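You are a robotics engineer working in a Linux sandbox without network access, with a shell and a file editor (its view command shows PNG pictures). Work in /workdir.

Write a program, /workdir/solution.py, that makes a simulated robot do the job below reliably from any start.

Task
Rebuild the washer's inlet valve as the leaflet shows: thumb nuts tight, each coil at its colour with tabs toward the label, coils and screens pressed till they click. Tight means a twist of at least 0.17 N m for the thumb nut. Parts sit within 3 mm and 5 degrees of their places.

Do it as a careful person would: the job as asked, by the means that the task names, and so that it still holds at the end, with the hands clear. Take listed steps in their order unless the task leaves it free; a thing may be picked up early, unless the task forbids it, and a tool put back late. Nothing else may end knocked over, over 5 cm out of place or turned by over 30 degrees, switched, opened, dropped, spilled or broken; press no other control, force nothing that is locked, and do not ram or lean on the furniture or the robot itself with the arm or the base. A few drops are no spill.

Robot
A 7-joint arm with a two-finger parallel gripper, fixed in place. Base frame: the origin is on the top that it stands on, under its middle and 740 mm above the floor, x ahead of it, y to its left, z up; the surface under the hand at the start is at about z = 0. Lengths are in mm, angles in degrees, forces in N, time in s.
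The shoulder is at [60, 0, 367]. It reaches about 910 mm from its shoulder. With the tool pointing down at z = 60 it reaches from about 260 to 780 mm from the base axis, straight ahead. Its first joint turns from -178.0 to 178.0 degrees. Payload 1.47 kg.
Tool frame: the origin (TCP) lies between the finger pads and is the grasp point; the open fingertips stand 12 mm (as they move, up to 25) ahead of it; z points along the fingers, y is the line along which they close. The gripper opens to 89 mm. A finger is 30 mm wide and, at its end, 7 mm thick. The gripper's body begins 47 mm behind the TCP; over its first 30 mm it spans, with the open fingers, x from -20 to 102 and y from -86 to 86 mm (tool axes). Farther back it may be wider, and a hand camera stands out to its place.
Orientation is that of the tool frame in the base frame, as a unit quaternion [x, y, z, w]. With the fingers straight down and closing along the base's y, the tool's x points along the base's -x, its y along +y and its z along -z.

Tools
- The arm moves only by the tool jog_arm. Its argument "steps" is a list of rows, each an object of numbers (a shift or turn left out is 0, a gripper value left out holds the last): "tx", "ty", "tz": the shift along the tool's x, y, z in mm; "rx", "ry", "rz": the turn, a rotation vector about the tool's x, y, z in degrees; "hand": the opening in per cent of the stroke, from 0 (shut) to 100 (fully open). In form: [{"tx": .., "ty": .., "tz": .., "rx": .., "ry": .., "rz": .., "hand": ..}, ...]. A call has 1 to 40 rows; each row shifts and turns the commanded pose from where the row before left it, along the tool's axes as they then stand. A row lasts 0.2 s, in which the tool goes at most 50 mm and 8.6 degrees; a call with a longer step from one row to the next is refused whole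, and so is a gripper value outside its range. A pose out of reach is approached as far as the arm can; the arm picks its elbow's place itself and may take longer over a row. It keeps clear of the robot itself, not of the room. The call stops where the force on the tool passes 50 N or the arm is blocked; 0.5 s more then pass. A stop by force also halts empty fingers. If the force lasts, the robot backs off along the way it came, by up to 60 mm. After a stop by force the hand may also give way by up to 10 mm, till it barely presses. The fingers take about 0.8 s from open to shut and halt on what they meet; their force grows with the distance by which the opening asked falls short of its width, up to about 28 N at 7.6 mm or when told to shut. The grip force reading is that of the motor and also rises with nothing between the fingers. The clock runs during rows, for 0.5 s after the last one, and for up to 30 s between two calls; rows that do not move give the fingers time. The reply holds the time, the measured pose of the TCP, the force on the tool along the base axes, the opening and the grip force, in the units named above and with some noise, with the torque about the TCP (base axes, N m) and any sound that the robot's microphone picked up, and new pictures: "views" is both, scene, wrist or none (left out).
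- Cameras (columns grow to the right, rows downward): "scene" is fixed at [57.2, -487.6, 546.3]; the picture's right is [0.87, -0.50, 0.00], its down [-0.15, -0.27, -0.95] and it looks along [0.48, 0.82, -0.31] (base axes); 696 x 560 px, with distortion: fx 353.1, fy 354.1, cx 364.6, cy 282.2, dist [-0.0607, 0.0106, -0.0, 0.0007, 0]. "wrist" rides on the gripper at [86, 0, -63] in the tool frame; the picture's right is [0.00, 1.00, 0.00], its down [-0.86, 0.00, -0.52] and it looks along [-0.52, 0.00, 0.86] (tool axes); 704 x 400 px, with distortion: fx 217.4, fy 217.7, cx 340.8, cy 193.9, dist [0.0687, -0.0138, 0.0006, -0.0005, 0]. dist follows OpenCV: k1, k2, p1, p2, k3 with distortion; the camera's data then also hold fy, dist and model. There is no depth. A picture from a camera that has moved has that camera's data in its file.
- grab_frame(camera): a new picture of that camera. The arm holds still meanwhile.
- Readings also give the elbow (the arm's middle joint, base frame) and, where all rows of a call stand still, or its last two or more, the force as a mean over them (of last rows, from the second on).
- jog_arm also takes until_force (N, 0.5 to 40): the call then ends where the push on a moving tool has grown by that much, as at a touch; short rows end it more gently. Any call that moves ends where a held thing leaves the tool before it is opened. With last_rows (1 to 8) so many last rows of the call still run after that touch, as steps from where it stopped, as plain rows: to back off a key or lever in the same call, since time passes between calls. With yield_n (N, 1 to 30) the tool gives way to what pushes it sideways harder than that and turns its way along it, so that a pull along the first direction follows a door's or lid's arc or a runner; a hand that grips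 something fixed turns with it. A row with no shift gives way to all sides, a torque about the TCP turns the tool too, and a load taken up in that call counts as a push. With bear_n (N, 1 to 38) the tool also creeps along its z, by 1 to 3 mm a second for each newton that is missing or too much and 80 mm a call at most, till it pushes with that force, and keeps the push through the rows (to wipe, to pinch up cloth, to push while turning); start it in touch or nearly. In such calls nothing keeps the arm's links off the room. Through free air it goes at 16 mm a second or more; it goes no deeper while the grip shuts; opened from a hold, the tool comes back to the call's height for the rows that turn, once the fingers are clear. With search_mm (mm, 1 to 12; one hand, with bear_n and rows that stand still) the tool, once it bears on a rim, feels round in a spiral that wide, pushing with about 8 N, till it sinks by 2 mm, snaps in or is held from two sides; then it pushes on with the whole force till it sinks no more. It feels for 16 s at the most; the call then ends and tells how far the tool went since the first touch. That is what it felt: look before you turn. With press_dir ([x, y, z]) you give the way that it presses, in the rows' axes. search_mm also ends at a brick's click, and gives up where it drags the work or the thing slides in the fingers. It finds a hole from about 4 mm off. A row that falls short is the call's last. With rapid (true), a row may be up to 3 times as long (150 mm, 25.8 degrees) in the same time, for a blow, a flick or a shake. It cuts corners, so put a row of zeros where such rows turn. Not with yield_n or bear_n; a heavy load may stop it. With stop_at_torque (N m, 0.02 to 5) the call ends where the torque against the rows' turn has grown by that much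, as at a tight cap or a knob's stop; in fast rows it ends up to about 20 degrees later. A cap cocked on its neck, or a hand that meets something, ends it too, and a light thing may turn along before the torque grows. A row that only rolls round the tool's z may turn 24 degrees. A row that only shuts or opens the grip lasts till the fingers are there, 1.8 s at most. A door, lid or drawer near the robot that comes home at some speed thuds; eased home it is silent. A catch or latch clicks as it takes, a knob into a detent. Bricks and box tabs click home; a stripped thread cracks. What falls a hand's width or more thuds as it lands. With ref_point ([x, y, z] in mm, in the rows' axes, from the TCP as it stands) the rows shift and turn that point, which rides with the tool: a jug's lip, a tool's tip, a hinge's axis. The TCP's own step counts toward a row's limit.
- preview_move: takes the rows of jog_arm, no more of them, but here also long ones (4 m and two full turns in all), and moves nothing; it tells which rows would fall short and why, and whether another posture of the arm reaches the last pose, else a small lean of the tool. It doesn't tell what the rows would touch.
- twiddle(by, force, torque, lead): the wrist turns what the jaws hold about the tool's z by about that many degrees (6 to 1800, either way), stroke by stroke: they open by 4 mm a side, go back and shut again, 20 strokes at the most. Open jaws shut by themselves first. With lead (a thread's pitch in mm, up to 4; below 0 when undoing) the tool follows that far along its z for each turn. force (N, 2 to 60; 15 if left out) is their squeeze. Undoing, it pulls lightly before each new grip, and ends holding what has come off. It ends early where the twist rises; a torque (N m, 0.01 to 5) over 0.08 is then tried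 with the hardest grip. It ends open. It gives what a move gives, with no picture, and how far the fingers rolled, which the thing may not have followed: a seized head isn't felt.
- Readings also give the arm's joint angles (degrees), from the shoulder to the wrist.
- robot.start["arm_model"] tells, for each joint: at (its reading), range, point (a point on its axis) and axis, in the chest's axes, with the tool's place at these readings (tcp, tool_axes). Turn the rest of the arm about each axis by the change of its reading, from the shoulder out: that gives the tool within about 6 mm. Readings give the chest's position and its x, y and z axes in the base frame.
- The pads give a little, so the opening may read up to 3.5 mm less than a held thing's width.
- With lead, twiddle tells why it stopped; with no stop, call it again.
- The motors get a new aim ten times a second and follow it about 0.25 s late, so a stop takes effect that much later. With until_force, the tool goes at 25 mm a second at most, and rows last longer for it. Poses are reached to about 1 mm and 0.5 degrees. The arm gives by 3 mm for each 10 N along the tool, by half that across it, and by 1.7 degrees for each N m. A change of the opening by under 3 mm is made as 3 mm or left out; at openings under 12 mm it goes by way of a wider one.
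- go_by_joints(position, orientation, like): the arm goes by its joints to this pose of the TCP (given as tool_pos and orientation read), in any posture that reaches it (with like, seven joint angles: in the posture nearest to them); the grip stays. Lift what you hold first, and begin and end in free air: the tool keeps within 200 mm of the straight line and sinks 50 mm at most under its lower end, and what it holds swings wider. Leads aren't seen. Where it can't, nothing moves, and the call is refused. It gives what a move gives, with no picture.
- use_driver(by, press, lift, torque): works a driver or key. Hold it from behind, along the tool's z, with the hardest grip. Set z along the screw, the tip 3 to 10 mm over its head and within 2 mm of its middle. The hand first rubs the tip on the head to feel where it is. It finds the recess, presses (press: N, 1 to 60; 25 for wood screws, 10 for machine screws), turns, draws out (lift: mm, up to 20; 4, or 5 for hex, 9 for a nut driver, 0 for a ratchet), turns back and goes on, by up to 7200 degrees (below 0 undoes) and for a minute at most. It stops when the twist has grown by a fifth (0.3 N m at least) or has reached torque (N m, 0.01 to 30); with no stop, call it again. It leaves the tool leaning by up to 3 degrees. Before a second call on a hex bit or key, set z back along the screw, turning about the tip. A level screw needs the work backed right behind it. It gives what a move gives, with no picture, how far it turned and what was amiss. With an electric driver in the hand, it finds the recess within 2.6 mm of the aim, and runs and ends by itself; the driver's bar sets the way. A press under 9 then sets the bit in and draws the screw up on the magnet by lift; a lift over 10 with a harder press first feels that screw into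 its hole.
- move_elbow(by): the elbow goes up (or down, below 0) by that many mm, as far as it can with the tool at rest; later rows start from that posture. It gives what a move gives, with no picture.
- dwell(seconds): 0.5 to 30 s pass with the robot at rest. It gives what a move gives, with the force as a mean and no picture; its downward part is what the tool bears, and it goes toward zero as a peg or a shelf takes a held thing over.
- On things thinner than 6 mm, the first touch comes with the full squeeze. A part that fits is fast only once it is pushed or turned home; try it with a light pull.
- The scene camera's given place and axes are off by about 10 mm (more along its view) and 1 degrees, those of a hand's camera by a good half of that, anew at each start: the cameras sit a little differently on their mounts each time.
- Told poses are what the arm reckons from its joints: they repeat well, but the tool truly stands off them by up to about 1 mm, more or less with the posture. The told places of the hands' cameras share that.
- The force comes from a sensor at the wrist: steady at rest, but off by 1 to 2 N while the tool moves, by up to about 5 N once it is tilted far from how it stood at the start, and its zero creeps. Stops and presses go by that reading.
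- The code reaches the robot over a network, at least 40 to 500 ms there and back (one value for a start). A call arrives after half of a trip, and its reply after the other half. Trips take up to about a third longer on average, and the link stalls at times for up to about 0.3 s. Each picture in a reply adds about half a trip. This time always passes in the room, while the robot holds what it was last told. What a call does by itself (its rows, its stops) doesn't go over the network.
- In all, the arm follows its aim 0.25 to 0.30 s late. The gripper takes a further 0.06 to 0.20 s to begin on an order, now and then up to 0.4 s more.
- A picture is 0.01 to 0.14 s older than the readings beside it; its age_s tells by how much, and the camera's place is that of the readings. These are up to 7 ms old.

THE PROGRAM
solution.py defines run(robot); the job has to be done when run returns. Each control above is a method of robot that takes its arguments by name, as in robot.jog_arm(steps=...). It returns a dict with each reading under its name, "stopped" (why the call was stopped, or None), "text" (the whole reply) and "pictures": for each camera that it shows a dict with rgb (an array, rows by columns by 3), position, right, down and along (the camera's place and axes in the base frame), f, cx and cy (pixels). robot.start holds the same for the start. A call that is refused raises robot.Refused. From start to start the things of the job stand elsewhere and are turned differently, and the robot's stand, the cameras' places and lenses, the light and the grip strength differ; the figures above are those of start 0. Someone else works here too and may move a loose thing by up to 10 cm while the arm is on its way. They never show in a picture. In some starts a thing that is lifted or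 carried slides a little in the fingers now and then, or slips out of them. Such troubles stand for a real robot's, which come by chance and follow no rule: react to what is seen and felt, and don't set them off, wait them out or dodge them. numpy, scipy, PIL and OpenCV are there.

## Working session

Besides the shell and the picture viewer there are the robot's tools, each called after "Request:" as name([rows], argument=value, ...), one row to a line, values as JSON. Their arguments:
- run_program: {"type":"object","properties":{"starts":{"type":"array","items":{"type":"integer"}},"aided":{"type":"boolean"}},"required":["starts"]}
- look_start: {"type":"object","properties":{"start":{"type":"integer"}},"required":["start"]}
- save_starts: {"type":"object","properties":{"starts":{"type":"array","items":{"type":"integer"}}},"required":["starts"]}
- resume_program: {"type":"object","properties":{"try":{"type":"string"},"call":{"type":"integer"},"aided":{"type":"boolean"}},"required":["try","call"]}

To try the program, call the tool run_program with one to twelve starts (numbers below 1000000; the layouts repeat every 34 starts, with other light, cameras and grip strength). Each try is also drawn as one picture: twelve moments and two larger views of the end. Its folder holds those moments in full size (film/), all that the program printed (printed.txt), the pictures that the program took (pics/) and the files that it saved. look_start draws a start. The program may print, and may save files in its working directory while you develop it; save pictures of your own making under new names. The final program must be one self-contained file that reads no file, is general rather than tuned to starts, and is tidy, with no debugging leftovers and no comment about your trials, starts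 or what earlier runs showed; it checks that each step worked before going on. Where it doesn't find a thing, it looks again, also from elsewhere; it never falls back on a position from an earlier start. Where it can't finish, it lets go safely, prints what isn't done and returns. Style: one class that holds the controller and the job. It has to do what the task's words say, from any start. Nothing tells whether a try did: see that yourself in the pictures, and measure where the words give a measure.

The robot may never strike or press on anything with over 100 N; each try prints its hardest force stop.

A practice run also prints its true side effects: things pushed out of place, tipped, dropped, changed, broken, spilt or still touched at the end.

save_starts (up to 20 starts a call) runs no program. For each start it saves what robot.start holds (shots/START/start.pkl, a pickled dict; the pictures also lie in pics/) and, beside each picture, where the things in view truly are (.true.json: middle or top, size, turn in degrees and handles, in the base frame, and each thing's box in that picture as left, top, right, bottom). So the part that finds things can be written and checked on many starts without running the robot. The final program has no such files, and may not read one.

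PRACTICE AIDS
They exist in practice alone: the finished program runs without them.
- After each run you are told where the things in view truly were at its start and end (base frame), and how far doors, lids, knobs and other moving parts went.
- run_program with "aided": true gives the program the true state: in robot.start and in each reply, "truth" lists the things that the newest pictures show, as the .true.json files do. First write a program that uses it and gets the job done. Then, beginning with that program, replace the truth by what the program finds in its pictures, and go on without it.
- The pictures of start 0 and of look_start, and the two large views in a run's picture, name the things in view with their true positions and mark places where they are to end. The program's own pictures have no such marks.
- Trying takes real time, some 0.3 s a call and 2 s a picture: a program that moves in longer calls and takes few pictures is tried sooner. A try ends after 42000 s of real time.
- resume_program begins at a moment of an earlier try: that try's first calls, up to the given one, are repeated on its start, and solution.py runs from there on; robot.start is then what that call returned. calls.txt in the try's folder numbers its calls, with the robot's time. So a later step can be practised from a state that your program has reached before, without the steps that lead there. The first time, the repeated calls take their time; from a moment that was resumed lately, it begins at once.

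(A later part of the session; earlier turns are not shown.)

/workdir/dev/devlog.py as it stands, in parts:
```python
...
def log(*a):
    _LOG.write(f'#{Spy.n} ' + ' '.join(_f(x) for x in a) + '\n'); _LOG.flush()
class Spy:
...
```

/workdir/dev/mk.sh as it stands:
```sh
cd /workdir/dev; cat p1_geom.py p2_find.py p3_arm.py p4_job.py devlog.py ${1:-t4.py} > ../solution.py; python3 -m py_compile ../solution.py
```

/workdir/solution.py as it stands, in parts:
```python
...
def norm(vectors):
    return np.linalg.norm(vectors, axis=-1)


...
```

Request:
run_program(starts=[3,101], aided=true)

```text
start 3: the program crashed; ended at 136 s after 67 calls; force stops 0; side effects: none; picture: runs/015_start3/film.png
truly, at the start (base frame, mm): inlet valve body middle [353.0, 301.0, 26.0], turned -47.0 degrees; diaphragm middle [504.0, 573.0, 7.0], turned -123.0 degrees; guide tube middle [550.0, 543.0, 21.0], turned -123.0 degrees; diaphragm middle [474.0, 527.0, 7.0], turned -123.0 degrees; guide tube middle [520.0, 497.0, 21.0], turned -123.0 degrees; diaphragm middle [444.0, 481.0, 7.0], turned -123.0 degrees; guide tube middle [490.0, 451.0, 21.0], turned -123.0 degrees; retainer plate middle [317.0, 60.0, 13.0], turned -123.0 degrees; thumb nut middle [289.0, 120.0, 9.0], turned -123.0 degrees; thumb nut middle [251.0, 61.0, 9.0], turned -123.0 degrees; red coil middle [189.0, 65.0, 19.0], turned -123.0 degrees; yellow coil middle [259.0, 175.0, 19.0], turned -123.0 degrees; blue coil middle [224.0, 120.0, 19.0], turned -123.0 degrees; inlet screen middle [582.0, 492.0, 12.0], turned -123.0 degrees; inlet screen middle [550.0, 442.0, 12.0], turned -123.0 degrees; small red t-shirt middle [517.0, 54.0, 26.0], its own corners (two of the hem, then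 the upper outer ends) [[550.0, 46.0, 4.0], [532.0, 65.0, -3.0], [515.0, 158.0, -3.0], [485.0, -45.0, -3.0]], the middle of its top edge [471.0, 63.0, -3.0], 22% lying open
truly, at the end (base frame, mm): inlet valve body middle [353.0, 301.0, 26.0], turned -47.0 degrees; diaphragm middle [504.0, 573.0, 7.0], turned -123.0 degrees; guide tube middle [550.0, 543.0, 21.0], turned -123.0 degrees; diaphragm middle [474.0, 527.0, 7.0], turned -123.0 degrees; guide tube middle [520.0, 497.0, 21.0], turned -123.0 degrees; diaphragm middle [444.0, 481.0, 7.0], turned -123.0 degrees; guide tube middle [490.0, 451.0, 21.0], turned -123.0 degrees; retainer plate middle [317.0, 60.0, 13.0], turned -123.0 degrees; thumb nut middle [289.0, 120.0, 9.0], turned -123.0 degrees; thumb nut middle [251.0, 61.0, 9.0], turned -123.0 degrees; red coil middle [189.0, 65.0, 19.0], turned -123.0 degrees; yellow coil middle [259.0, 175.0, 19.0], turned -123.0 degrees; blue coil middle [224.0, 120.0, 19.0], turned -123.0 degrees; inlet screen middle [582.0, 492.0, 12.0], turned -123.0 degrees; inlet screen middle [550.0, 442.0, 12.0], turned -123.0 degrees; diaphragm tray middle [520.0, 497.0, 0.0], turned -123.0 degrees
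Traceback (most recent call last):
  File "solution.py", line 1186, in run
    try: b.rebuild()
         ~~~~~~~~~^^
  File "solution.py", line 1122, in rebuild
    self.experiment()  # dev
    ~~~~~~~~~~~~~~~^^
  File "solution.py", line 1198, in experiment
    b.pick(seat); home=b.taken[-1]; b.look(); log('UP',b.opening,b.in_hand()[0]); truth('diaphragm',b.p)
    ~~~~~~^^^^^^
  File "solution.py", line 913, in pick
    log('sighted', part); truth(part.kind, part.p)
                          ^^^^^
NameError: name 'truth' is not defined

start 101: the program crashed; ended at 131 s after 67 calls; force stops 0; side effects: none; picture: runs/015_start101/film.png
truly, at the start (base frame, mm): inlet valve body middle [394.0, -296.0, 22.0], turned 103.0 degrees; diaphragm middle [680.0, -362.0, 3.0], turned 169.0 degrees; guide tube middle [670.0, -416.0, 17.0], turned 169.0 degrees; diaphragm middle [626.0, -351.0, 3.0], turned 169.0 degrees; guide tube middle [616.0, -405.0, 17.0], turned 169.0 degrees; diaphragm middle [572.0, -341.0, 3.0], turned 169.0 degrees; guide tube middle [562.0, -395.0, 17.0], turned 169.0 degrees; retainer plate middle [137.0, -383.0, 9.0], turned 177.0 degrees; thumb nut middle [174.0, -330.0, 5.0], turned 177.0 degrees; thumb nut middle [105.0, -326.0, 5.0], turned 177.0 degrees; red coil middle [78.0, -269.0, 15.0], turned 177.0 degrees; yellow coil middle [207.0, -276.0, 15.0], turned 177.0 degrees; blue coil middle [142.0, -273.0, 15.0], turned 177.0 degrees; inlet screen middle [635.0, -465.0, 8.0], turned 169.0 degrees; inlet screen middle [576.0, -454.0, 8.0], turned 169.0 degrees; coil tray middle [139.0, -328.0, -2.0], turned 177.0 degrees
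truly, at the end (base frame, mm): inlet valve body middle [394.0, -296.0, 22.0], turned 103.0 degrees; diaphragm middle [680.0, -362.0, 3.0], turned 169.0 degrees; guide tube middle [670.0, -416.0, 17.0], turned 169.0 degrees; diaphragm middle [626.0, -351.0, 3.0], turned 169.0 degrees; guide tube middle [616.0, -405.0, 17.0], turned 169.0 degrees; diaphragm middle [572.0, -341.0, 3.0], turned 169.0 degrees; guide tube middle [562.0, -395.0, 17.0], turned 169.0 degrees; retainer plate middle [137.0, -383.0, 9.0], turned 177.0 degrees; thumb nut middle [174.0, -330.0, 5.0], turned 177.0 degrees; thumb nut middle [105.0, -326.0, 5.0], turned 177.0 degrees; red coil middle [78.0, -269.0, 15.0], turned 177.0 degrees; yellow coil middle [207.0, -276.0, 15.0], turned 177.0 degrees; blue coil middle [142.0, -273.0, 15.0], turned 177.0 degrees; inlet screen middle [635.0, -465.0, 8.0], turned 169.0 degrees; inlet screen middle [576.0, -454.0, 8.0], turned 169.0 degrees; diaphragm tray middle [616.0, -405.0, -4.0], turned 169.0 degrees
Traceback (most recent call last):
  File "solution.py", line 1186, in run
    try: b.rebuild()
         ~~~~~~~~~^^
  File "solution.py", line 1122, in rebuild
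    self.experiment()  # dev
    ~~~~~~~~~~~~~~~^^
  File "solution.py", line 1198, in experiment
    b.pick(seat); home=b.taken[-1]; b.look(); log('UP',b.opening,b.in_hand()[0]); truth('diaphragm',b.p)
    ~~~~~~^^^^^^
  File "solution.py", line 913, in pick
    log('sighted', part); truth(part.kind, part.p)
                          ^^^^^
NameError: name 'truth' is not defined
```

```bash
cd /workdir/dev && cat >> devlog.py <<'E'
def truth(kind=None,p=None):
    T=[t for t in (Spy.me.truth or []) if kind is None or t['name'].endswith(kind)]
    if p is not None: T=sorted(T,key=lambda t:norm(t['centre']-p))[:1]
    if T: log('      TRUE',' | '.join(f"{t['name']} {t['centre']} y{t.get('yaw')} t{t.get('tilt')} {t.get('foot_top_z')}" for t in T))
E
sh mk.sh t6.py; wc -l p?_*.py; python3 -m pyflakes ../solution.py 2>&1 | head -5
```

```text
  359 p1_geom.py
  118 p2_find.py
  264 p3_arm.py
  163 p3_old.py
  397 p4_job.py
  317 p4_v1.py
 1618 total
python3.13: No module named pyflakes
```

Request:
run_program(starts=[3,101], aided=true)

```text
start 3: the program ran to its end; ended at 466 s after 265 calls; force stops 0; side effects: none; picture: runs/016_start3/film.png
truly, at the start (base frame, mm): inlet valve body middle [353.0, 301.0, 26.0], turned -47.0 degrees; diaphragm middle [504.0, 573.0, 7.0], turned -123.0 degrees; guide tube middle [550.0, 543.0, 21.0], turned -123.0 degrees; diaphragm middle [474.0, 527.0, 7.0], turned -123.0 degrees; guide tube middle [520.0, 497.0, 21.0], turned -123.0 degrees; diaphragm middle [444.0, 481.0, 7.0], turned -123.0 degrees; guide tube middle [490.0, 451.0, 21.0], turned -123.0 degrees; retainer plate middle [317.0, 60.0, 13.0], turned -123.0 degrees; thumb nut middle [289.0, 120.0, 9.0], turned -123.0 degrees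; thumb nut middle [251.0, 61.0, 9.0], turned -123.0 degrees; red coil middle [189.0, 65.0, 19.0], turned -123.0 degrees; yellow coil middle [259.0, 175.0, 19.0], turned -123.0 degrees; blue coil middle [224.0, 120.0, 19.0], turned -123.0 degrees; inlet screen middle [582.0, 492.0, 12.0], turned -123.0 degrees; inlet screen middle [550.0, 442.0, 12.0], turned -123.0 degrees; small red t-shirt middle [517.0, 54.0, 26.0], its own corners (two of the hem, then the upper outer ends) [[550.0, 46.0, 4.0], [532.0, 65.0, -3.0], [515.0, 158.0, -3.0], [485.0, -45.0, -3.0]], the middle of its top edge [471.0, 63.0, -3.0], 22% lying open
truly, at the end (base frame, mm): inlet valve body middle [353.0, 301.0, 26.0], turned -47.0 degrees; diaphragm middle [506.0, 575.0, 7.0], turned -123.0 degrees; guide tube middle [552.0, 545.0, 21.0], turned -123.0 degrees; diaphragm middle [476.0, 529.0, 7.0], turned -123.0 degrees; guide tube middle [522.0, 499.0, 21.0], turned -123.0 degrees; diaphragm middle [441.0, 483.0, 7.0], turned -122.0 degrees; guide tube middle [491.0, 453.0, 21.0], turned -123.0 degrees; retainer plate middle [317.0, 60.0, 13.0], turned -123.0 degrees; thumb nut middle [289.0, 120.0, 9.0], turned -123.0 degrees; thumb nut middle [251.0, 61.0, 9.0], turned -123.0 degrees; red coil middle [189.0, 65.0, 19.0], turned -123.0 degrees; yellow coil middle [259.0, 175.0, 19.0], turned -123.0 degrees; blue coil middle [224.0, 120.0, 19.0], turned -123.0 degrees; inlet screen middle [584.0, 494.0, 12.0], turned -123.0 degrees; inlet screen middle [551.0, 444.0, 12.0], turned -123.0 degrees; diaphragm tray middle [522.0, 499.0, 0.0], turned -123.0 degrees
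GAVE UP done

start 101: the program ran to its end; ended at 447 s after 265 calls; force stops 0; side effects: none; picture: runs/016_start101/film.png
truly, at the start (base frame, mm): inlet valve body middle [394.0, -296.0, 22.0], turned 103.0 degrees; diaphragm middle [680.0, -362.0, 3.0], turned 169.0 degrees; guide tube middle [670.0, -416.0, 17.0], turned 169.0 degrees; diaphragm middle [626.0, -351.0, 3.0], turned 169.0 degrees; guide tube middle [616.0, -405.0, 17.0], turned 169.0 degrees; diaphragm middle [572.0, -341.0, 3.0], turned 169.0 degrees; guide tube middle [562.0, -395.0, 17.0], turned 169.0 degrees; retainer plate middle [137.0, -383.0, 9.0], turned 177.0 degrees; thumb nut middle [174.0, -330.0, 5.0], turned 177.0 degrees; thumb nut middle [105.0, -326.0, 5.0], turned 177.0 degrees; red coil middle [78.0, -269.0, 15.0], turned 177.0 degrees; yellow coil middle [207.0, -276.0, 15.0], turned 177.0 degrees; blue coil middle [142.0, -273.0, 15.0], turned 177.0 degrees; inlet screen middle [635.0, -465.0, 8.0], turned 169.0 degrees; inlet screen middle [576.0, -454.0, 8.0], turned 169.0 degrees; coil tray middle [139.0, -328.0, -2.0], turned 177.0 degrees
truly, at the end (base frame, mm): inlet valve body middle [394.0, -296.0, 22.0], turned 103.0 degrees; diaphragm middle [683.0, -363.0, 3.0], turned 169.0 degrees; guide tube middle [672.0, -417.0, 17.0], turned 169.0 degrees; diaphragm middle [629.0, -353.0, 3.0], turned 169.0 degrees; guide tube middle [618.0, -407.0, 17.0], turned 169.0 degrees; diaphragm middle [572.0, -341.0, 3.0], turned 170.0 degrees; guide tube middle [564.0, -396.0, 17.0], turned 169.0 degrees; retainer plate middle [137.0, -383.0, 9.0], turned 177.0 degrees; thumb nut middle [174.0, -330.0, 5.0], turned 177.0 degrees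; thumb nut middle [105.0, -326.0, 5.0], turned 177.0 degrees; red coil middle [78.0, -269.0, 15.0], turned 177.0 degrees; yellow coil middle [207.0, -276.0, 15.0], turned 177.0 degrees; blue coil middle [142.0, -273.0, 15.0], turned 177.0 degrees; inlet screen middle [637.0, -467.0, 8.0], turned 169.0 degrees; inlet screen middle [578.0, -455.0, 8.0], turned 169.0 degrees; diaphragm tray middle [618.0, -407.0, -4.0], turned 169.0 degrees
GAVE UP done
```

```bash
cd /workdir/runs && for s in 3 101; do echo == $s; grep -A1 -E "EXP|touched|UP|SHAKEN|DOWN|TROUBLE" 016_start$s/log.txt | grep -E "EXP|touched|TRUE|UP|TROUBLE" | sed -E 's/^#[0-9]+ +//; s/TRUE diaphragm \[[^]]*\] y[^ ]* //; s/<diaphragm \[[^ ]* [^ ]* /</; s/\] t[0-9]* yaw[^>]*>/>/' | tr '\n' ' ' | sed 's/EXP/\nEXP/g'; echo; done
```

```text
== 3

EXP 0 0 touched <0.56> UP 11.50 <20.36> t0 [20.0, 33.0] t0 [12.0, 25.0] t0 [1.0, 14.0] 
EXP 6 0 touched <-0.10> UP 11.50 <19.20> t0 [20.0, 33.0] t0 [12.0, 26.0] t0 [1.0, 14.0] 
EXP 12 9 touched <0.35> UP 11.50 <19.55> t0 [20.0, 33.0] t0 [12.0, 26.0] t0 [1.0, 14.0] 
EXP 18 9 TROUBLE the hand can't get at the diaphragm 
EXP 24 9 TROUBLE the hand can't get at the diaphragm 
EXP 24 11 TROUBLE the hand can't get at the diaphragm 
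EXP 24 13 TROUBLE the hand can't get at the diaphragm 
EXP -24 9 touched <0.27> UP 11.50 <18.17> t0 [18.0, 31.0] t0 [13.0, 26.0] t0 [1.0, 14.0] 
EXP -24 11 touched <0.45> UP 11.50 <17.75> t0 [18.0, 31.0] t0 [13.0, 26.0] t0 [1.0, 14.0] 
EXP -24 13 touched <0.43> UP 11.50 <19.03> t0 [19.0, 32.0] t0 [12.0, 26.0] t0 [1.0, 14.0] 
EXP 18 7 TROUBLE the hand can't get at the diaphragm 
EXP 12 0 touched <-0.33> UP 11.50 <18.87> t0 [20.0, 33.0] t0 [12.0, 25.0] t0 [1.0, 14.0] GAVE UP done 
== 101

EXP 0 0 touched <-2.74> UP 11.30 <16.96> t0 [17.0, 30.0] t0 [9.0, 22.0] t0 [-3.0, 10.0] 
EXP 6 0 touched <-3.41> UP 11.30 <16.09> t0 [16.0, 30.0] t0 [9.0, 22.0] t0 [-3.0, 10.0] 
EXP 12 9 touched <-3.03> UP 11.30 <15.77> t0 [16.0, 29.0] t0 [9.0, 22.0] t0 [-3.0, 10.0] 
EXP 18 9 TROUBLE the hand can't get at the diaphragm 
EXP 24 9 TROUBLE the hand can't get at the diaphragm 
EXP 24 11 TROUBLE the hand can't get at the diaphragm 
EXP 24 13 TROUBLE the hand can't get at the diaphragm 
EXP -24 9 touched <-3.32> UP 11.30 <14.68> t0 [15.0, 28.0] t0 [9.0, 22.0] t0 [-3.0, 10.0] 
EXP -24 11 touched <-3.15> UP 11.30 <14.45> t0 [15.0, 28.0] t0 [9.0, 22.0] t0 [-3.0, 10.0] 
EXP -24 13 touched <-2.97> UP 11.30 <15.23> t0 [15.0, 28.0] t0 [9.0, 22.0] t0 [-3.0, 10.0] 
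EXP 18 7 TROUBLE the hand can't get at the diaphragm 
EXP 12 0 touched <-3.92> UP 11.30 <15.26> t0 [16.0, 29.0] t0 [9.0, 22.0] t0 [-3.0, 10.0] GAVE UP done 
```

```bash
cd /workdir/dev && ls && cat mk.sh && wc -l p*.py && cat p1_geom.py
```

```text
ba.py
ba1.py
ba2.py
ba3.py
base0.py
base1.py
bias.py
cam.py
cands.py
devlog.py
ed.py
hues.py
log.txt
lowers.py
mk.sh
mont.py
off.py
p1_geom.py
p2_find.py
p3_arm.py
p3_old.py
p4_job.py
p4_v1.py
plan_test.py
probe2.py
probe_an.py
seg.sh
shapefit.py
show.py
slides.py
t1.py
t2.py
t3.py
t4.py
t5.py
t6.py
tr.py
v1.py
wb.py
cd /workdir/dev; cat p1_geom.py p2_find.py p3_arm.py p4_job.py devlog.py ${1:-t4.py} > ../solution.py; python3 -m py_compile ../solution.py
  359 p1_geom.py
  118 p2_find.py
  264 p3_arm.py
  163 p3_old.py
  397 p4_job.py
  317 p4_v1.py
   25 plan_test.py
   19 probe2.py
   19 probe_an.py
 1681 total
"""Rebuilds a washer's inlet valve with a 7-joint arm and its wrist camera.

Lengths are in mm, angles in degrees and forces in N, in the base frame unless said otherwise.
"""
import re
from collections import namedtuple
from itertools import chain, cycle, islice, permutations, product
from types import SimpleNamespace

import cv2
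import numpy as np
from scipy.optimize import least_squares
from scipy.spatial import cKDTree
from scipy.spatial.transform import Rotation

# --------------------------------------------------------------------------- shapes

X, Y, Z = np.eye(3)

# A thing is a named shape at a place p with axes R. A shape is a list of upright cylinders and
# boxes, given by two corners; one without height is a mark or a hole's edge.
Thing = namedtuple("Thing", "kind p R")
Solid = namedtuple("Solid", "round low high tint")


def cylinder(radius, z0, z1, x=0.0, y=0.0, tint=None):
    return Solid(True, np.array([x - radius, y - radius, z0], float),
                 np.array([x + radius, y + radius, z1], float), tint)


def box(x0, x1, y0, y1, z0, z1, tint=None):
    return Solid(False, np.array([x0, y0, z0], float), np.array([x1, y1, z1], float), tint)


CUPS, STUDS, PORTS = (-40.0, 0.0, 40.0), (-80.0, 80.0), (-32.0, 32.0)
PORT_Y, LABEL_Y, LABEL_Z = 52.0, -45.2, 14.5
COLOURS = ("red", "yellow", "blue")

SHAPES = {
    "valve": [box(-100, 100, -61.5, 71.5, 0, 13.2), box(-62.6, 62.6, -60.2, -37.9, LABEL_Z, LABEL_Z)]
    + [box(x - 17, x + 17, LABEL_Y - 5.3, LABEL_Y + 5.3, LABEL_Z, LABEL_Z) for x in CUPS]
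    + [cylinder(r, z0, z1, x) for x in CUPS for r, z0, z1 in ((17, 14, 47), (13.5, 47, 47))]
    + [cylinder(r, z0, z1, x, PORT_Y) for x in PORTS for r, z0, z1 in ((12.2, 36, 50), (9.85, 50, 50))]
    + [cylinder(r, z0, z1, x) for x in STUDS for r, z0, z1 in ((9, 14, 47), (2.5, 47, 61))],
    "diaphragm": [cylinder(12.1, 0.5, 3.5, tint="orange"), cylinder(5.9, 3.5, 12, tint="white")],
    "guide tube": [cylinder(12.4, 0, 3, tint="white"), cylinder(9, 3, 11, tint="white"),
                   cylinder(5.4, 11, 38.7, tint="white"), cylinder(4, 40, 40)],
    "retainer plate": [box(-93, 93, -16.8, 16.8, 0, 1.3), box(-93, 93, -16.8, -15.3, 1.3, 7.5),
                       box(-93, 93, 15.3, 16.8, 1.3, 7.5)]
    + [cylinder(10, 1.3, 1.3, x) for x in CUPS] + [cylinder(3.4, 1.3, 1.3, x) for x in STUDS],
    "thumb nut": [cylinder(6, 0, 7.6), cylinder(11.5, 7.6, 16.9, tint="brass"), cylinder(2.55, 16.9, 16.9)],
    "screen": [cylinder(8.8, 0, 8.4), cylinder(12.4, 8.4, 10.3, tint="green"), cylinder(7.6, 10.3, 19.9)],
    **{colour + " coil": [box(-13.4, 13.4, -13.8, 13.8, 0, 24, tint=colour), box(-13.8, 13.8, -8.8, 8.8, 0.4, 23),
                          cylinder(6, 24, 24), box(-8.8, 8.8, -13.7, -8.6, 24, 27.9, tint="black"),
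                          box(2, 8.2, -11.7, -10.9, 27.9, 35.7), box(-8.2, -2, -11.7, -10.9, 27.9, 35.7)]
       for colour in COLOURS},
}
# A shape's core is what looks the same however the shape is turned about its axis.
SHAPES.update({kind + " core": [solid for solid in shape if solid.round and not (solid.low + solid.high)[:2].any()]
               for kind, shape in SHAPES.items()})

# How a part is handled: its width at the grip, the fingertips' height over its base, in how many ways it may be
# turned on its seat (0 for any), the seat's height, the rise that clears the seat, the height over the seat under
# which it has gone in, and its height in its tray.
Handling = namedtuple("Handling", "width grip_z ways seat_z entry inside tray_z")
HANDLING = {
    "diaphragm": Handling(12.0, 3.6, 0, 40.0, 7.0, 5.0, 5.0),
    "guide tube": Handling(11.0, 16.0, 0, 44.0, 9.0, 1.8, 5.0),
    "retainer plate": Handling(33.6, 1.0, 2, 47.0, 37.0, 5.5, 13.0),
    "thumb nut": Handling(23.0, 8.0, 0, 48.5, 13.0, 9.8, 5.0),
    "screen": Handling(16.0, 10.4, 0, 42.0, 8.0, 4.5, 5.0),
    **{colour + " coil": Handling(28.0, 9.0, 1, 55.5, 29.0, 10.0, 5.0) for colour in COLOURS},
}
# These are gripped with the fingertips resting on their flange; those click home.
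FLANGED = ("diaphragm", "screen")
CLICKING = ("screen", *(colour + " coil" for colour in COLOURS))

# Each tint's hue, how far from it a hue may lie, and the least saturation.
TINTS = {"red": (1, 18, 0.1), "orange": (14, 13, 0.3), "yellow": (54, 12, 0.15), "green": (132, 35, 0.2),
         "blue": (215, 25, 0.2), "brass": (45, 22, 0.1)}


def turn(vector):
    """The rotation matrix of a rotation vector."""
    return cv2.Rodrigues(np.radians(np.asarray(vector, float)))[0]


def turn_of(matrix):
    """The rotation vector of a rotation matrix."""
    return Rotation.from_matrix(matrix).as_rotvec(degrees=True)


def norm(vectors):
    return np.linalg.norm(vectors, axis=-1)


def heading(vector):
    return float(np.degrees(np.arctan2(vector[1], vector[0])))


def angle_between(a, b):
    return float(np.degrees(np.arccos(np.clip(a @ b, -1, 1))))


def wrap(angle):
    return (angle + 180) % 360 - 180


def grid(*axes):
    return np.stack(np.meshgrid(*axes, indexing="ij"), -1).reshape(-1, len(axes)).astype(float)


def spread(limit, step):
    count = int(round(limit / step))
    return np.arange(-count, count + 1) * step


def bounds(kind):
    return np.min([solid.low for solid in SHAPES[kind]], 0), np.max([solid.high for solid in SHAPES[kind]], 0)


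def middle_of(thing):
    return thing.p + thing.R @ np.mean(bounds(thing.kind), 0)


def spun(thing, vector):
    """The thing turned about its middle."""
    pivot, spin = middle_of(thing), turn(vector)
    return Thing(thing.kind, pivot + spin @ (thing.p - pivot), spin @ thing.R)


def placed(thing, p, R):
    """A thing given in a frame at p with axes R, in the base frame."""
    return Thing(thing.kind, p + R @ thing.p, R @ thing.R)


def relative(thing, p, R):
    """A thing as seen from a frame at p with axes R."""
    return Thing(thing.kind, (thing.p - p) @ R, R.T @ thing.R)


def overlap(a, b):
    """Whether, seen from above, the middle of either thing lies on the other."""
    def covers(thing, point):
        low, high = bounds(thing.kind)
        local = ((point - middle_of(thing)) * [1, 1, 0]) @ thing.R
        return (np.abs(local) < (high - low) / 2 + 6).all()

    return covers(a, middle_of(b)) or covers(b, middle_of(a))


def tool_axes(yaw, lean=0.0):
    """Fingers down, the camera looking along yaw; a positive lean swings the tips that way."""
    return turn(Z * yaw) @ turn(-Y * lean) @ np.diag([-1.0, 1.0, -1.0])


def tip_reach(opening):
    """How far the fingertips stand ahead of the TCP: they swing on 50 mm links."""
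    return float(np.sqrt(50 ** 2 - ((opening - 20) / 2) ** 2) - 25)


def hand_shape(opening):
    """The fingers and their links, in the tool frame."""
    tip, half, solids = tip_reach(opening), opening / 2, []
    for wide, outer, z0, z1 in ((15, 7, tip - 16, tip), (15, 13, tip - 38, tip - 16),
                                (16, 24, tip - 58, tip - 38), (18, 40, tip - 90, tip - 58)):
        solids += [box(-wide, wide, half, half + outer, z0, z1), box(-wide, wide, -half - outer, -half, z0, z1)]
    return solids


def outline(shape, eye, spacing):
    """Points on a shape's edges and silhouettes as seen from eye, with their tangents."""
    points, tangents = [], []

    def add_line(a, b):
        length = norm(b - a)
        count = int(min(length / spacing, 6 + length / (4 * spacing)))
        if count:
            points.append(a + (b - a) * ((np.arange(count) + 0.8) / (count + 0.6))[:, None])
            tangents.append(np.tile((b - a) / length, (count, 1)))

    for solid in shape:
        middle, half = (solid.low + solid.high) / 2, (solid.high - solid.low) / 2
        levels = {solid.low[2], solid.high[2]}
        if solid.round:
            a = np.linspace(0, 2 * np.pi, max(10, int(2 * np.pi * half[0] / spacing)), endpoint=False)
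            for z in levels:
                points.append(np.c_[middle[0] + half[0] * np.cos(a), middle[1] + half[0] * np.sin(a), 0 * a + z])
                tangents.append(np.c_[-np.sin(a), np.cos(a), 0 * a])
            towards = (eye - middle)[:2]
            a = np.arctan2(towards[1], towards[0]) + np.array([-1, 1]) * np.arccos(min(1, half[0] / norm(towards)))
            corners = middle[:2] + half[0] * np.c_[np.cos(a), np.sin(a)]
        else:
            corners = middle[:2] + half[:2] * np.array([[-1, -1], [1, -1], [1, 1], [-1, 1]])
            for z in levels:
                for i in range(4):
                    add_line(np.r_[corners[i - 1], z], np.r_[corners[i], z])
        for corner in corners:
            add_line(np.r_[corner, solid.low[2]], np.r_[corner, solid.high[2]])
    return np.vstack(points), np.vstack(tangents)


def hidden(shape, points, eye, grow):
    """Which points the shape, grown by a margin, hides from eye."""
    sight = eye - points
    sight[np.abs(sight) < 1e-9] = 1e-9
    result = np.zeros(len(points), bool)
    for solid in shape:
        if solid.low[2] == solid.high[2]:
            continue
        a, b = (solid.low - grow - points) / sight, (solid.high + grow - points) / sight
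        enter, leave = np.minimum(a, b), np.maximum(a, b)
        if solid.round:
            radius = (solid.high[0] - solid.low[0]) / 2 + grow
            offset = (points - (solid.low + solid.high) / 2)[:, :2]
            square, mixed = (sight[:, :2] ** 2).sum(1), (offset * sight[:, :2]).sum(1)
            root = np.sqrt(np.maximum(mixed ** 2 - square * ((offset ** 2).sum(1) - radius ** 2), 0))
            enter[:, :2], leave[:, :2] = ((-mixed - root) / square)[:, None], ((-mixed + root) / square)[:, None]
        result |= np.maximum(enter.max(1), 0) < np.minimum(leave.min(1), 1)
    return result


def distance(shape, points):
    """The signed distance of each point from a shape."""
    result = np.full(len(points), np.inf)
    for solid in shape:
        offset, half = np.abs(points - (solid.low + solid.high) / 2), (solid.high - solid.low) / 2
        excess = np.c_[norm(offset[:, :2]) - half[0], offset[:, 2] - half[2]] if solid.round else offset - half
        result = np.minimum(result, norm(np.maximum(excess, 0)) + np.minimum(excess.max(1), 0))
    return result


# --------------------------------------------------------------------------- pictures

def make_view(picture, mount, gains):
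    """A picture with its corrected colours and camera, and its edge directions."""
    smooth = cv2.GaussianBlur(np.float32(picture["rgb"] * gains), (0, 0), 0.6)
    dx, dy = (cv2.Sobel(smooth, -1, *order, scale=1 / 8) for order in ((1, 0), (0, 1)))
    xx, yy, xy = (dx * dx).sum(2), (dy * dy).sum(2), (dx * dy).sum(2)
    view = SimpleNamespace(
        rgb=smooth, edges=np.dstack([xx - yy, 2 * xy]) / (xx + yy + 60)[..., None], cover=[],
        told_p=np.array(picture["position"], float),
        told_R=turn(turn_of(np.array([picture["right"], picture["down"], picture["along"]], float).T)),
        focal=np.array([picture["f"], picture.get("fy", picture["f"])]),
        centre=np.array([picture["cx"], picture["cy"]]), dist=np.array(picture.get("dist", np.zeros(5)), float))
    remount(view, mount)
    return view


def remount(view, mount):
    view.p, view.R = view.told_p + view.told_R @ mount[:3], view.told_R @ turn(mount[3:])


def project(view, points):
    """Pixels of points; those behind or far beside the camera land outside the picture."""
    local = (points - view.p) @ view.R
    depth = np.maximum(local[..., 2], 1e-3)
    x, y = local[..., 0] / depth, local[..., 1] / depth
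    r2 = x * x + y * y
    k1, k2, p1, p2, k3 = view.dist
    gain = 1 + r2 * (k1 + r2 * (k2 + r2 * k3))
    pixels = np.stack([x * gain + 2 * p1 * x * y + p2 * (r2 + 2 * x * x),
                       y * gain + 2 * p2 * x * y + p1 * (r2 + 2 * y * y)], -1) * view.focal + view.centre
    pixels[r2 > 3.6] = -100
    return pixels


def rays(view, pixels):
    """The directions in which pixels look, scaled to a depth of one."""
    matrix = np.array([[view.focal[0], 0, view.centre[0]], [0, view.focal[1], view.centre[1]], [0, 0, 1]])
    flat = cv2.undistortPoints(np.asarray(pixels, float).reshape(-1, 1, 2), matrix, view.dist)[:, 0]
    return np.c_[flat, np.ones(len(flat))] @ view.R.T


def in_picture(view, pixels, margin=4):
    return ((pixels > margin) & (pixels < np.array(view.rgb.shape[1::-1]) - 1 - margin)).all(-1)


def sample(image, pixels, mode=cv2.INTER_LINEAR):
    return cv2.remap(image, pixels.astype(np.float32), None, mode)


def unobstructed(view, points, others=()):
    """Which points lie in the picture, clear of the fingers and of the other things."""
    clear = in_picture(view, project(view, points))
    for shape, p, R in view.cover + [(SHAPES[other.kind], other.p, other.R) for other in others]:
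        clear &= ~hidden(shape, (points - p) @ R, (view.p - p) @ R, 0.4)
    return clear


def seen_edges(view, thing, others=(), spacing=2.0):
    """A thing's visible edge points and their normals in the picture."""
    shape, eye = SHAPES[thing.kind], (view.p - thing.p) @ thing.R
    points, tangents = outline(shape, eye, spacing)
    keep = ~hidden(shape, points, eye, -0.25)
    points, tangents = points[keep] @ thing.R.T + thing.p, tangents[keep] @ thing.R.T
    keep = unobstructed(view, points, others)
    along = project(view, points[keep] + 0.1 * tangents[keep]) - project(view, points[keep])
    return points[keep], along[:, ::-1] * [1, -1] / (norm(along)[:, None] + 1e-9)


def edge_scores(view, thing, shifts, others=(), spacing=2.0):
    """For each shift of a thing, how well its edges lie on the picture's (about 0 to 1)."""
    points, normals = seen_edges(view, thing, others, spacing)
    if len(points) < 12:
        return np.zeros(len(shifts))
    doubled = np.c_[normals[:, 0] ** 2 - normals[:, 1] ** 2, 2 * normals[:, 0] * normals[:, 1]]
    return np.concatenate([(sample(view.edges, project(view, points + some[:, None])) * doubled).sum(2).mean(1)
                           for some in np.array_split(shifts, len(shifts) // 400 + 1)])


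def edge_score(view, thing, others=()):
    return float(edge_scores(view, thing, np.zeros((1, 3)), others)[0])


def best_shift(view, guesses, shifts, others=(), spacing=3.0):
    """The best of several guesses at a thing, each tried at all the shifts."""
    scores = np.array([edge_scores(view, guess, shifts, others, spacing) for guess in guesses])
    i, j = np.unravel_index(scores.argmax(), scores.shape)
    return guesses[i]._replace(p=guesses[i].p + shifts[j])


def nearest_edges(view, pixels, normals, reach):
    """Offsets along the normals to the best edge within reach, and weights for them."""
    steps = np.arange(-reach - 0.5, reach + 0.51, 0.25)
    profile = sample(view.rgb, pixels[:, None] + normals[:, None] * steps[:, None], cv2.INTER_CUBIC)
    slope, steps = norm(profile[:, 4:] - profile[:, :-4]), steps[3:-3]
    before, here, after = slope[:, :-2], slope[:, 1:-1], slope[:, 2:]
    merit = np.sqrt(here) * ((here >= before) & (here > after) & (here > 6)) * np.exp(-0.7 * (steps / reach) ** 2)
    best = np.arange(len(pixels)), merit.argmax(1)
    bend = np.minimum(before[best] - 2 * here[best] + after[best], -1e-6)
    offsets = steps[best[1]] + np.clip(0.125 * (before[best] - after[best]) / bend, -0.25, 0.25)
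    return offsets, (merit[best] > 0) * here[best] / (here[best] + 12)


def fit(views, thing, shift_play, turn_play, others=(), axes=np.eye(3), reaches=(2.5, 2.0, 1.5, 1.25)):
    """Fits a thing's edges to the pictures'. The plays say how freely it may move along or about the axes."""
    play, moved = np.r_[shift_play, turn_play] + 1e-6, np.zeros(6)
    for reach in reaches:
        pivot, rows = middle_of(thing), [np.zeros((0, 8))]
        for view in views:
            points, normals = seen_edges(view, thing, others)
            if len(points) >= 12:
                pixels = project(view, points)
                motions = list(axes.T) + [np.cross(np.radians(axis), points - pivot) for axis in axes.T]
                slopes = [((project(view, points + 0.01 * m) - pixels) * normals).sum(1) * 100 for m in motions]
                rows.append(np.array([*slopes, *nearest_edges(view, pixels, normals, reach)]).T)
        rows = np.vstack(rows)
        slopes, offsets, weights, step = rows[:, :6], rows[:, 6], rows[:, 7], np.zeros(6)
        for scale in (reach, reach / 2, reach / 3, reach / 4):
            trust = weights / (1 + ((offsets - slopes @ step) / scale) ** 2)
            step = np.linalg.solve(slopes.T * trust @ slopes + np.diag(play ** -2.0),
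                                   slopes.T * trust @ offsets - moved / play ** 2)
        moved += step
        thing = spun(thing, axes @ step[3:])
        thing = thing._replace(p=thing.p + axes @ step[:3])
    return thing
```

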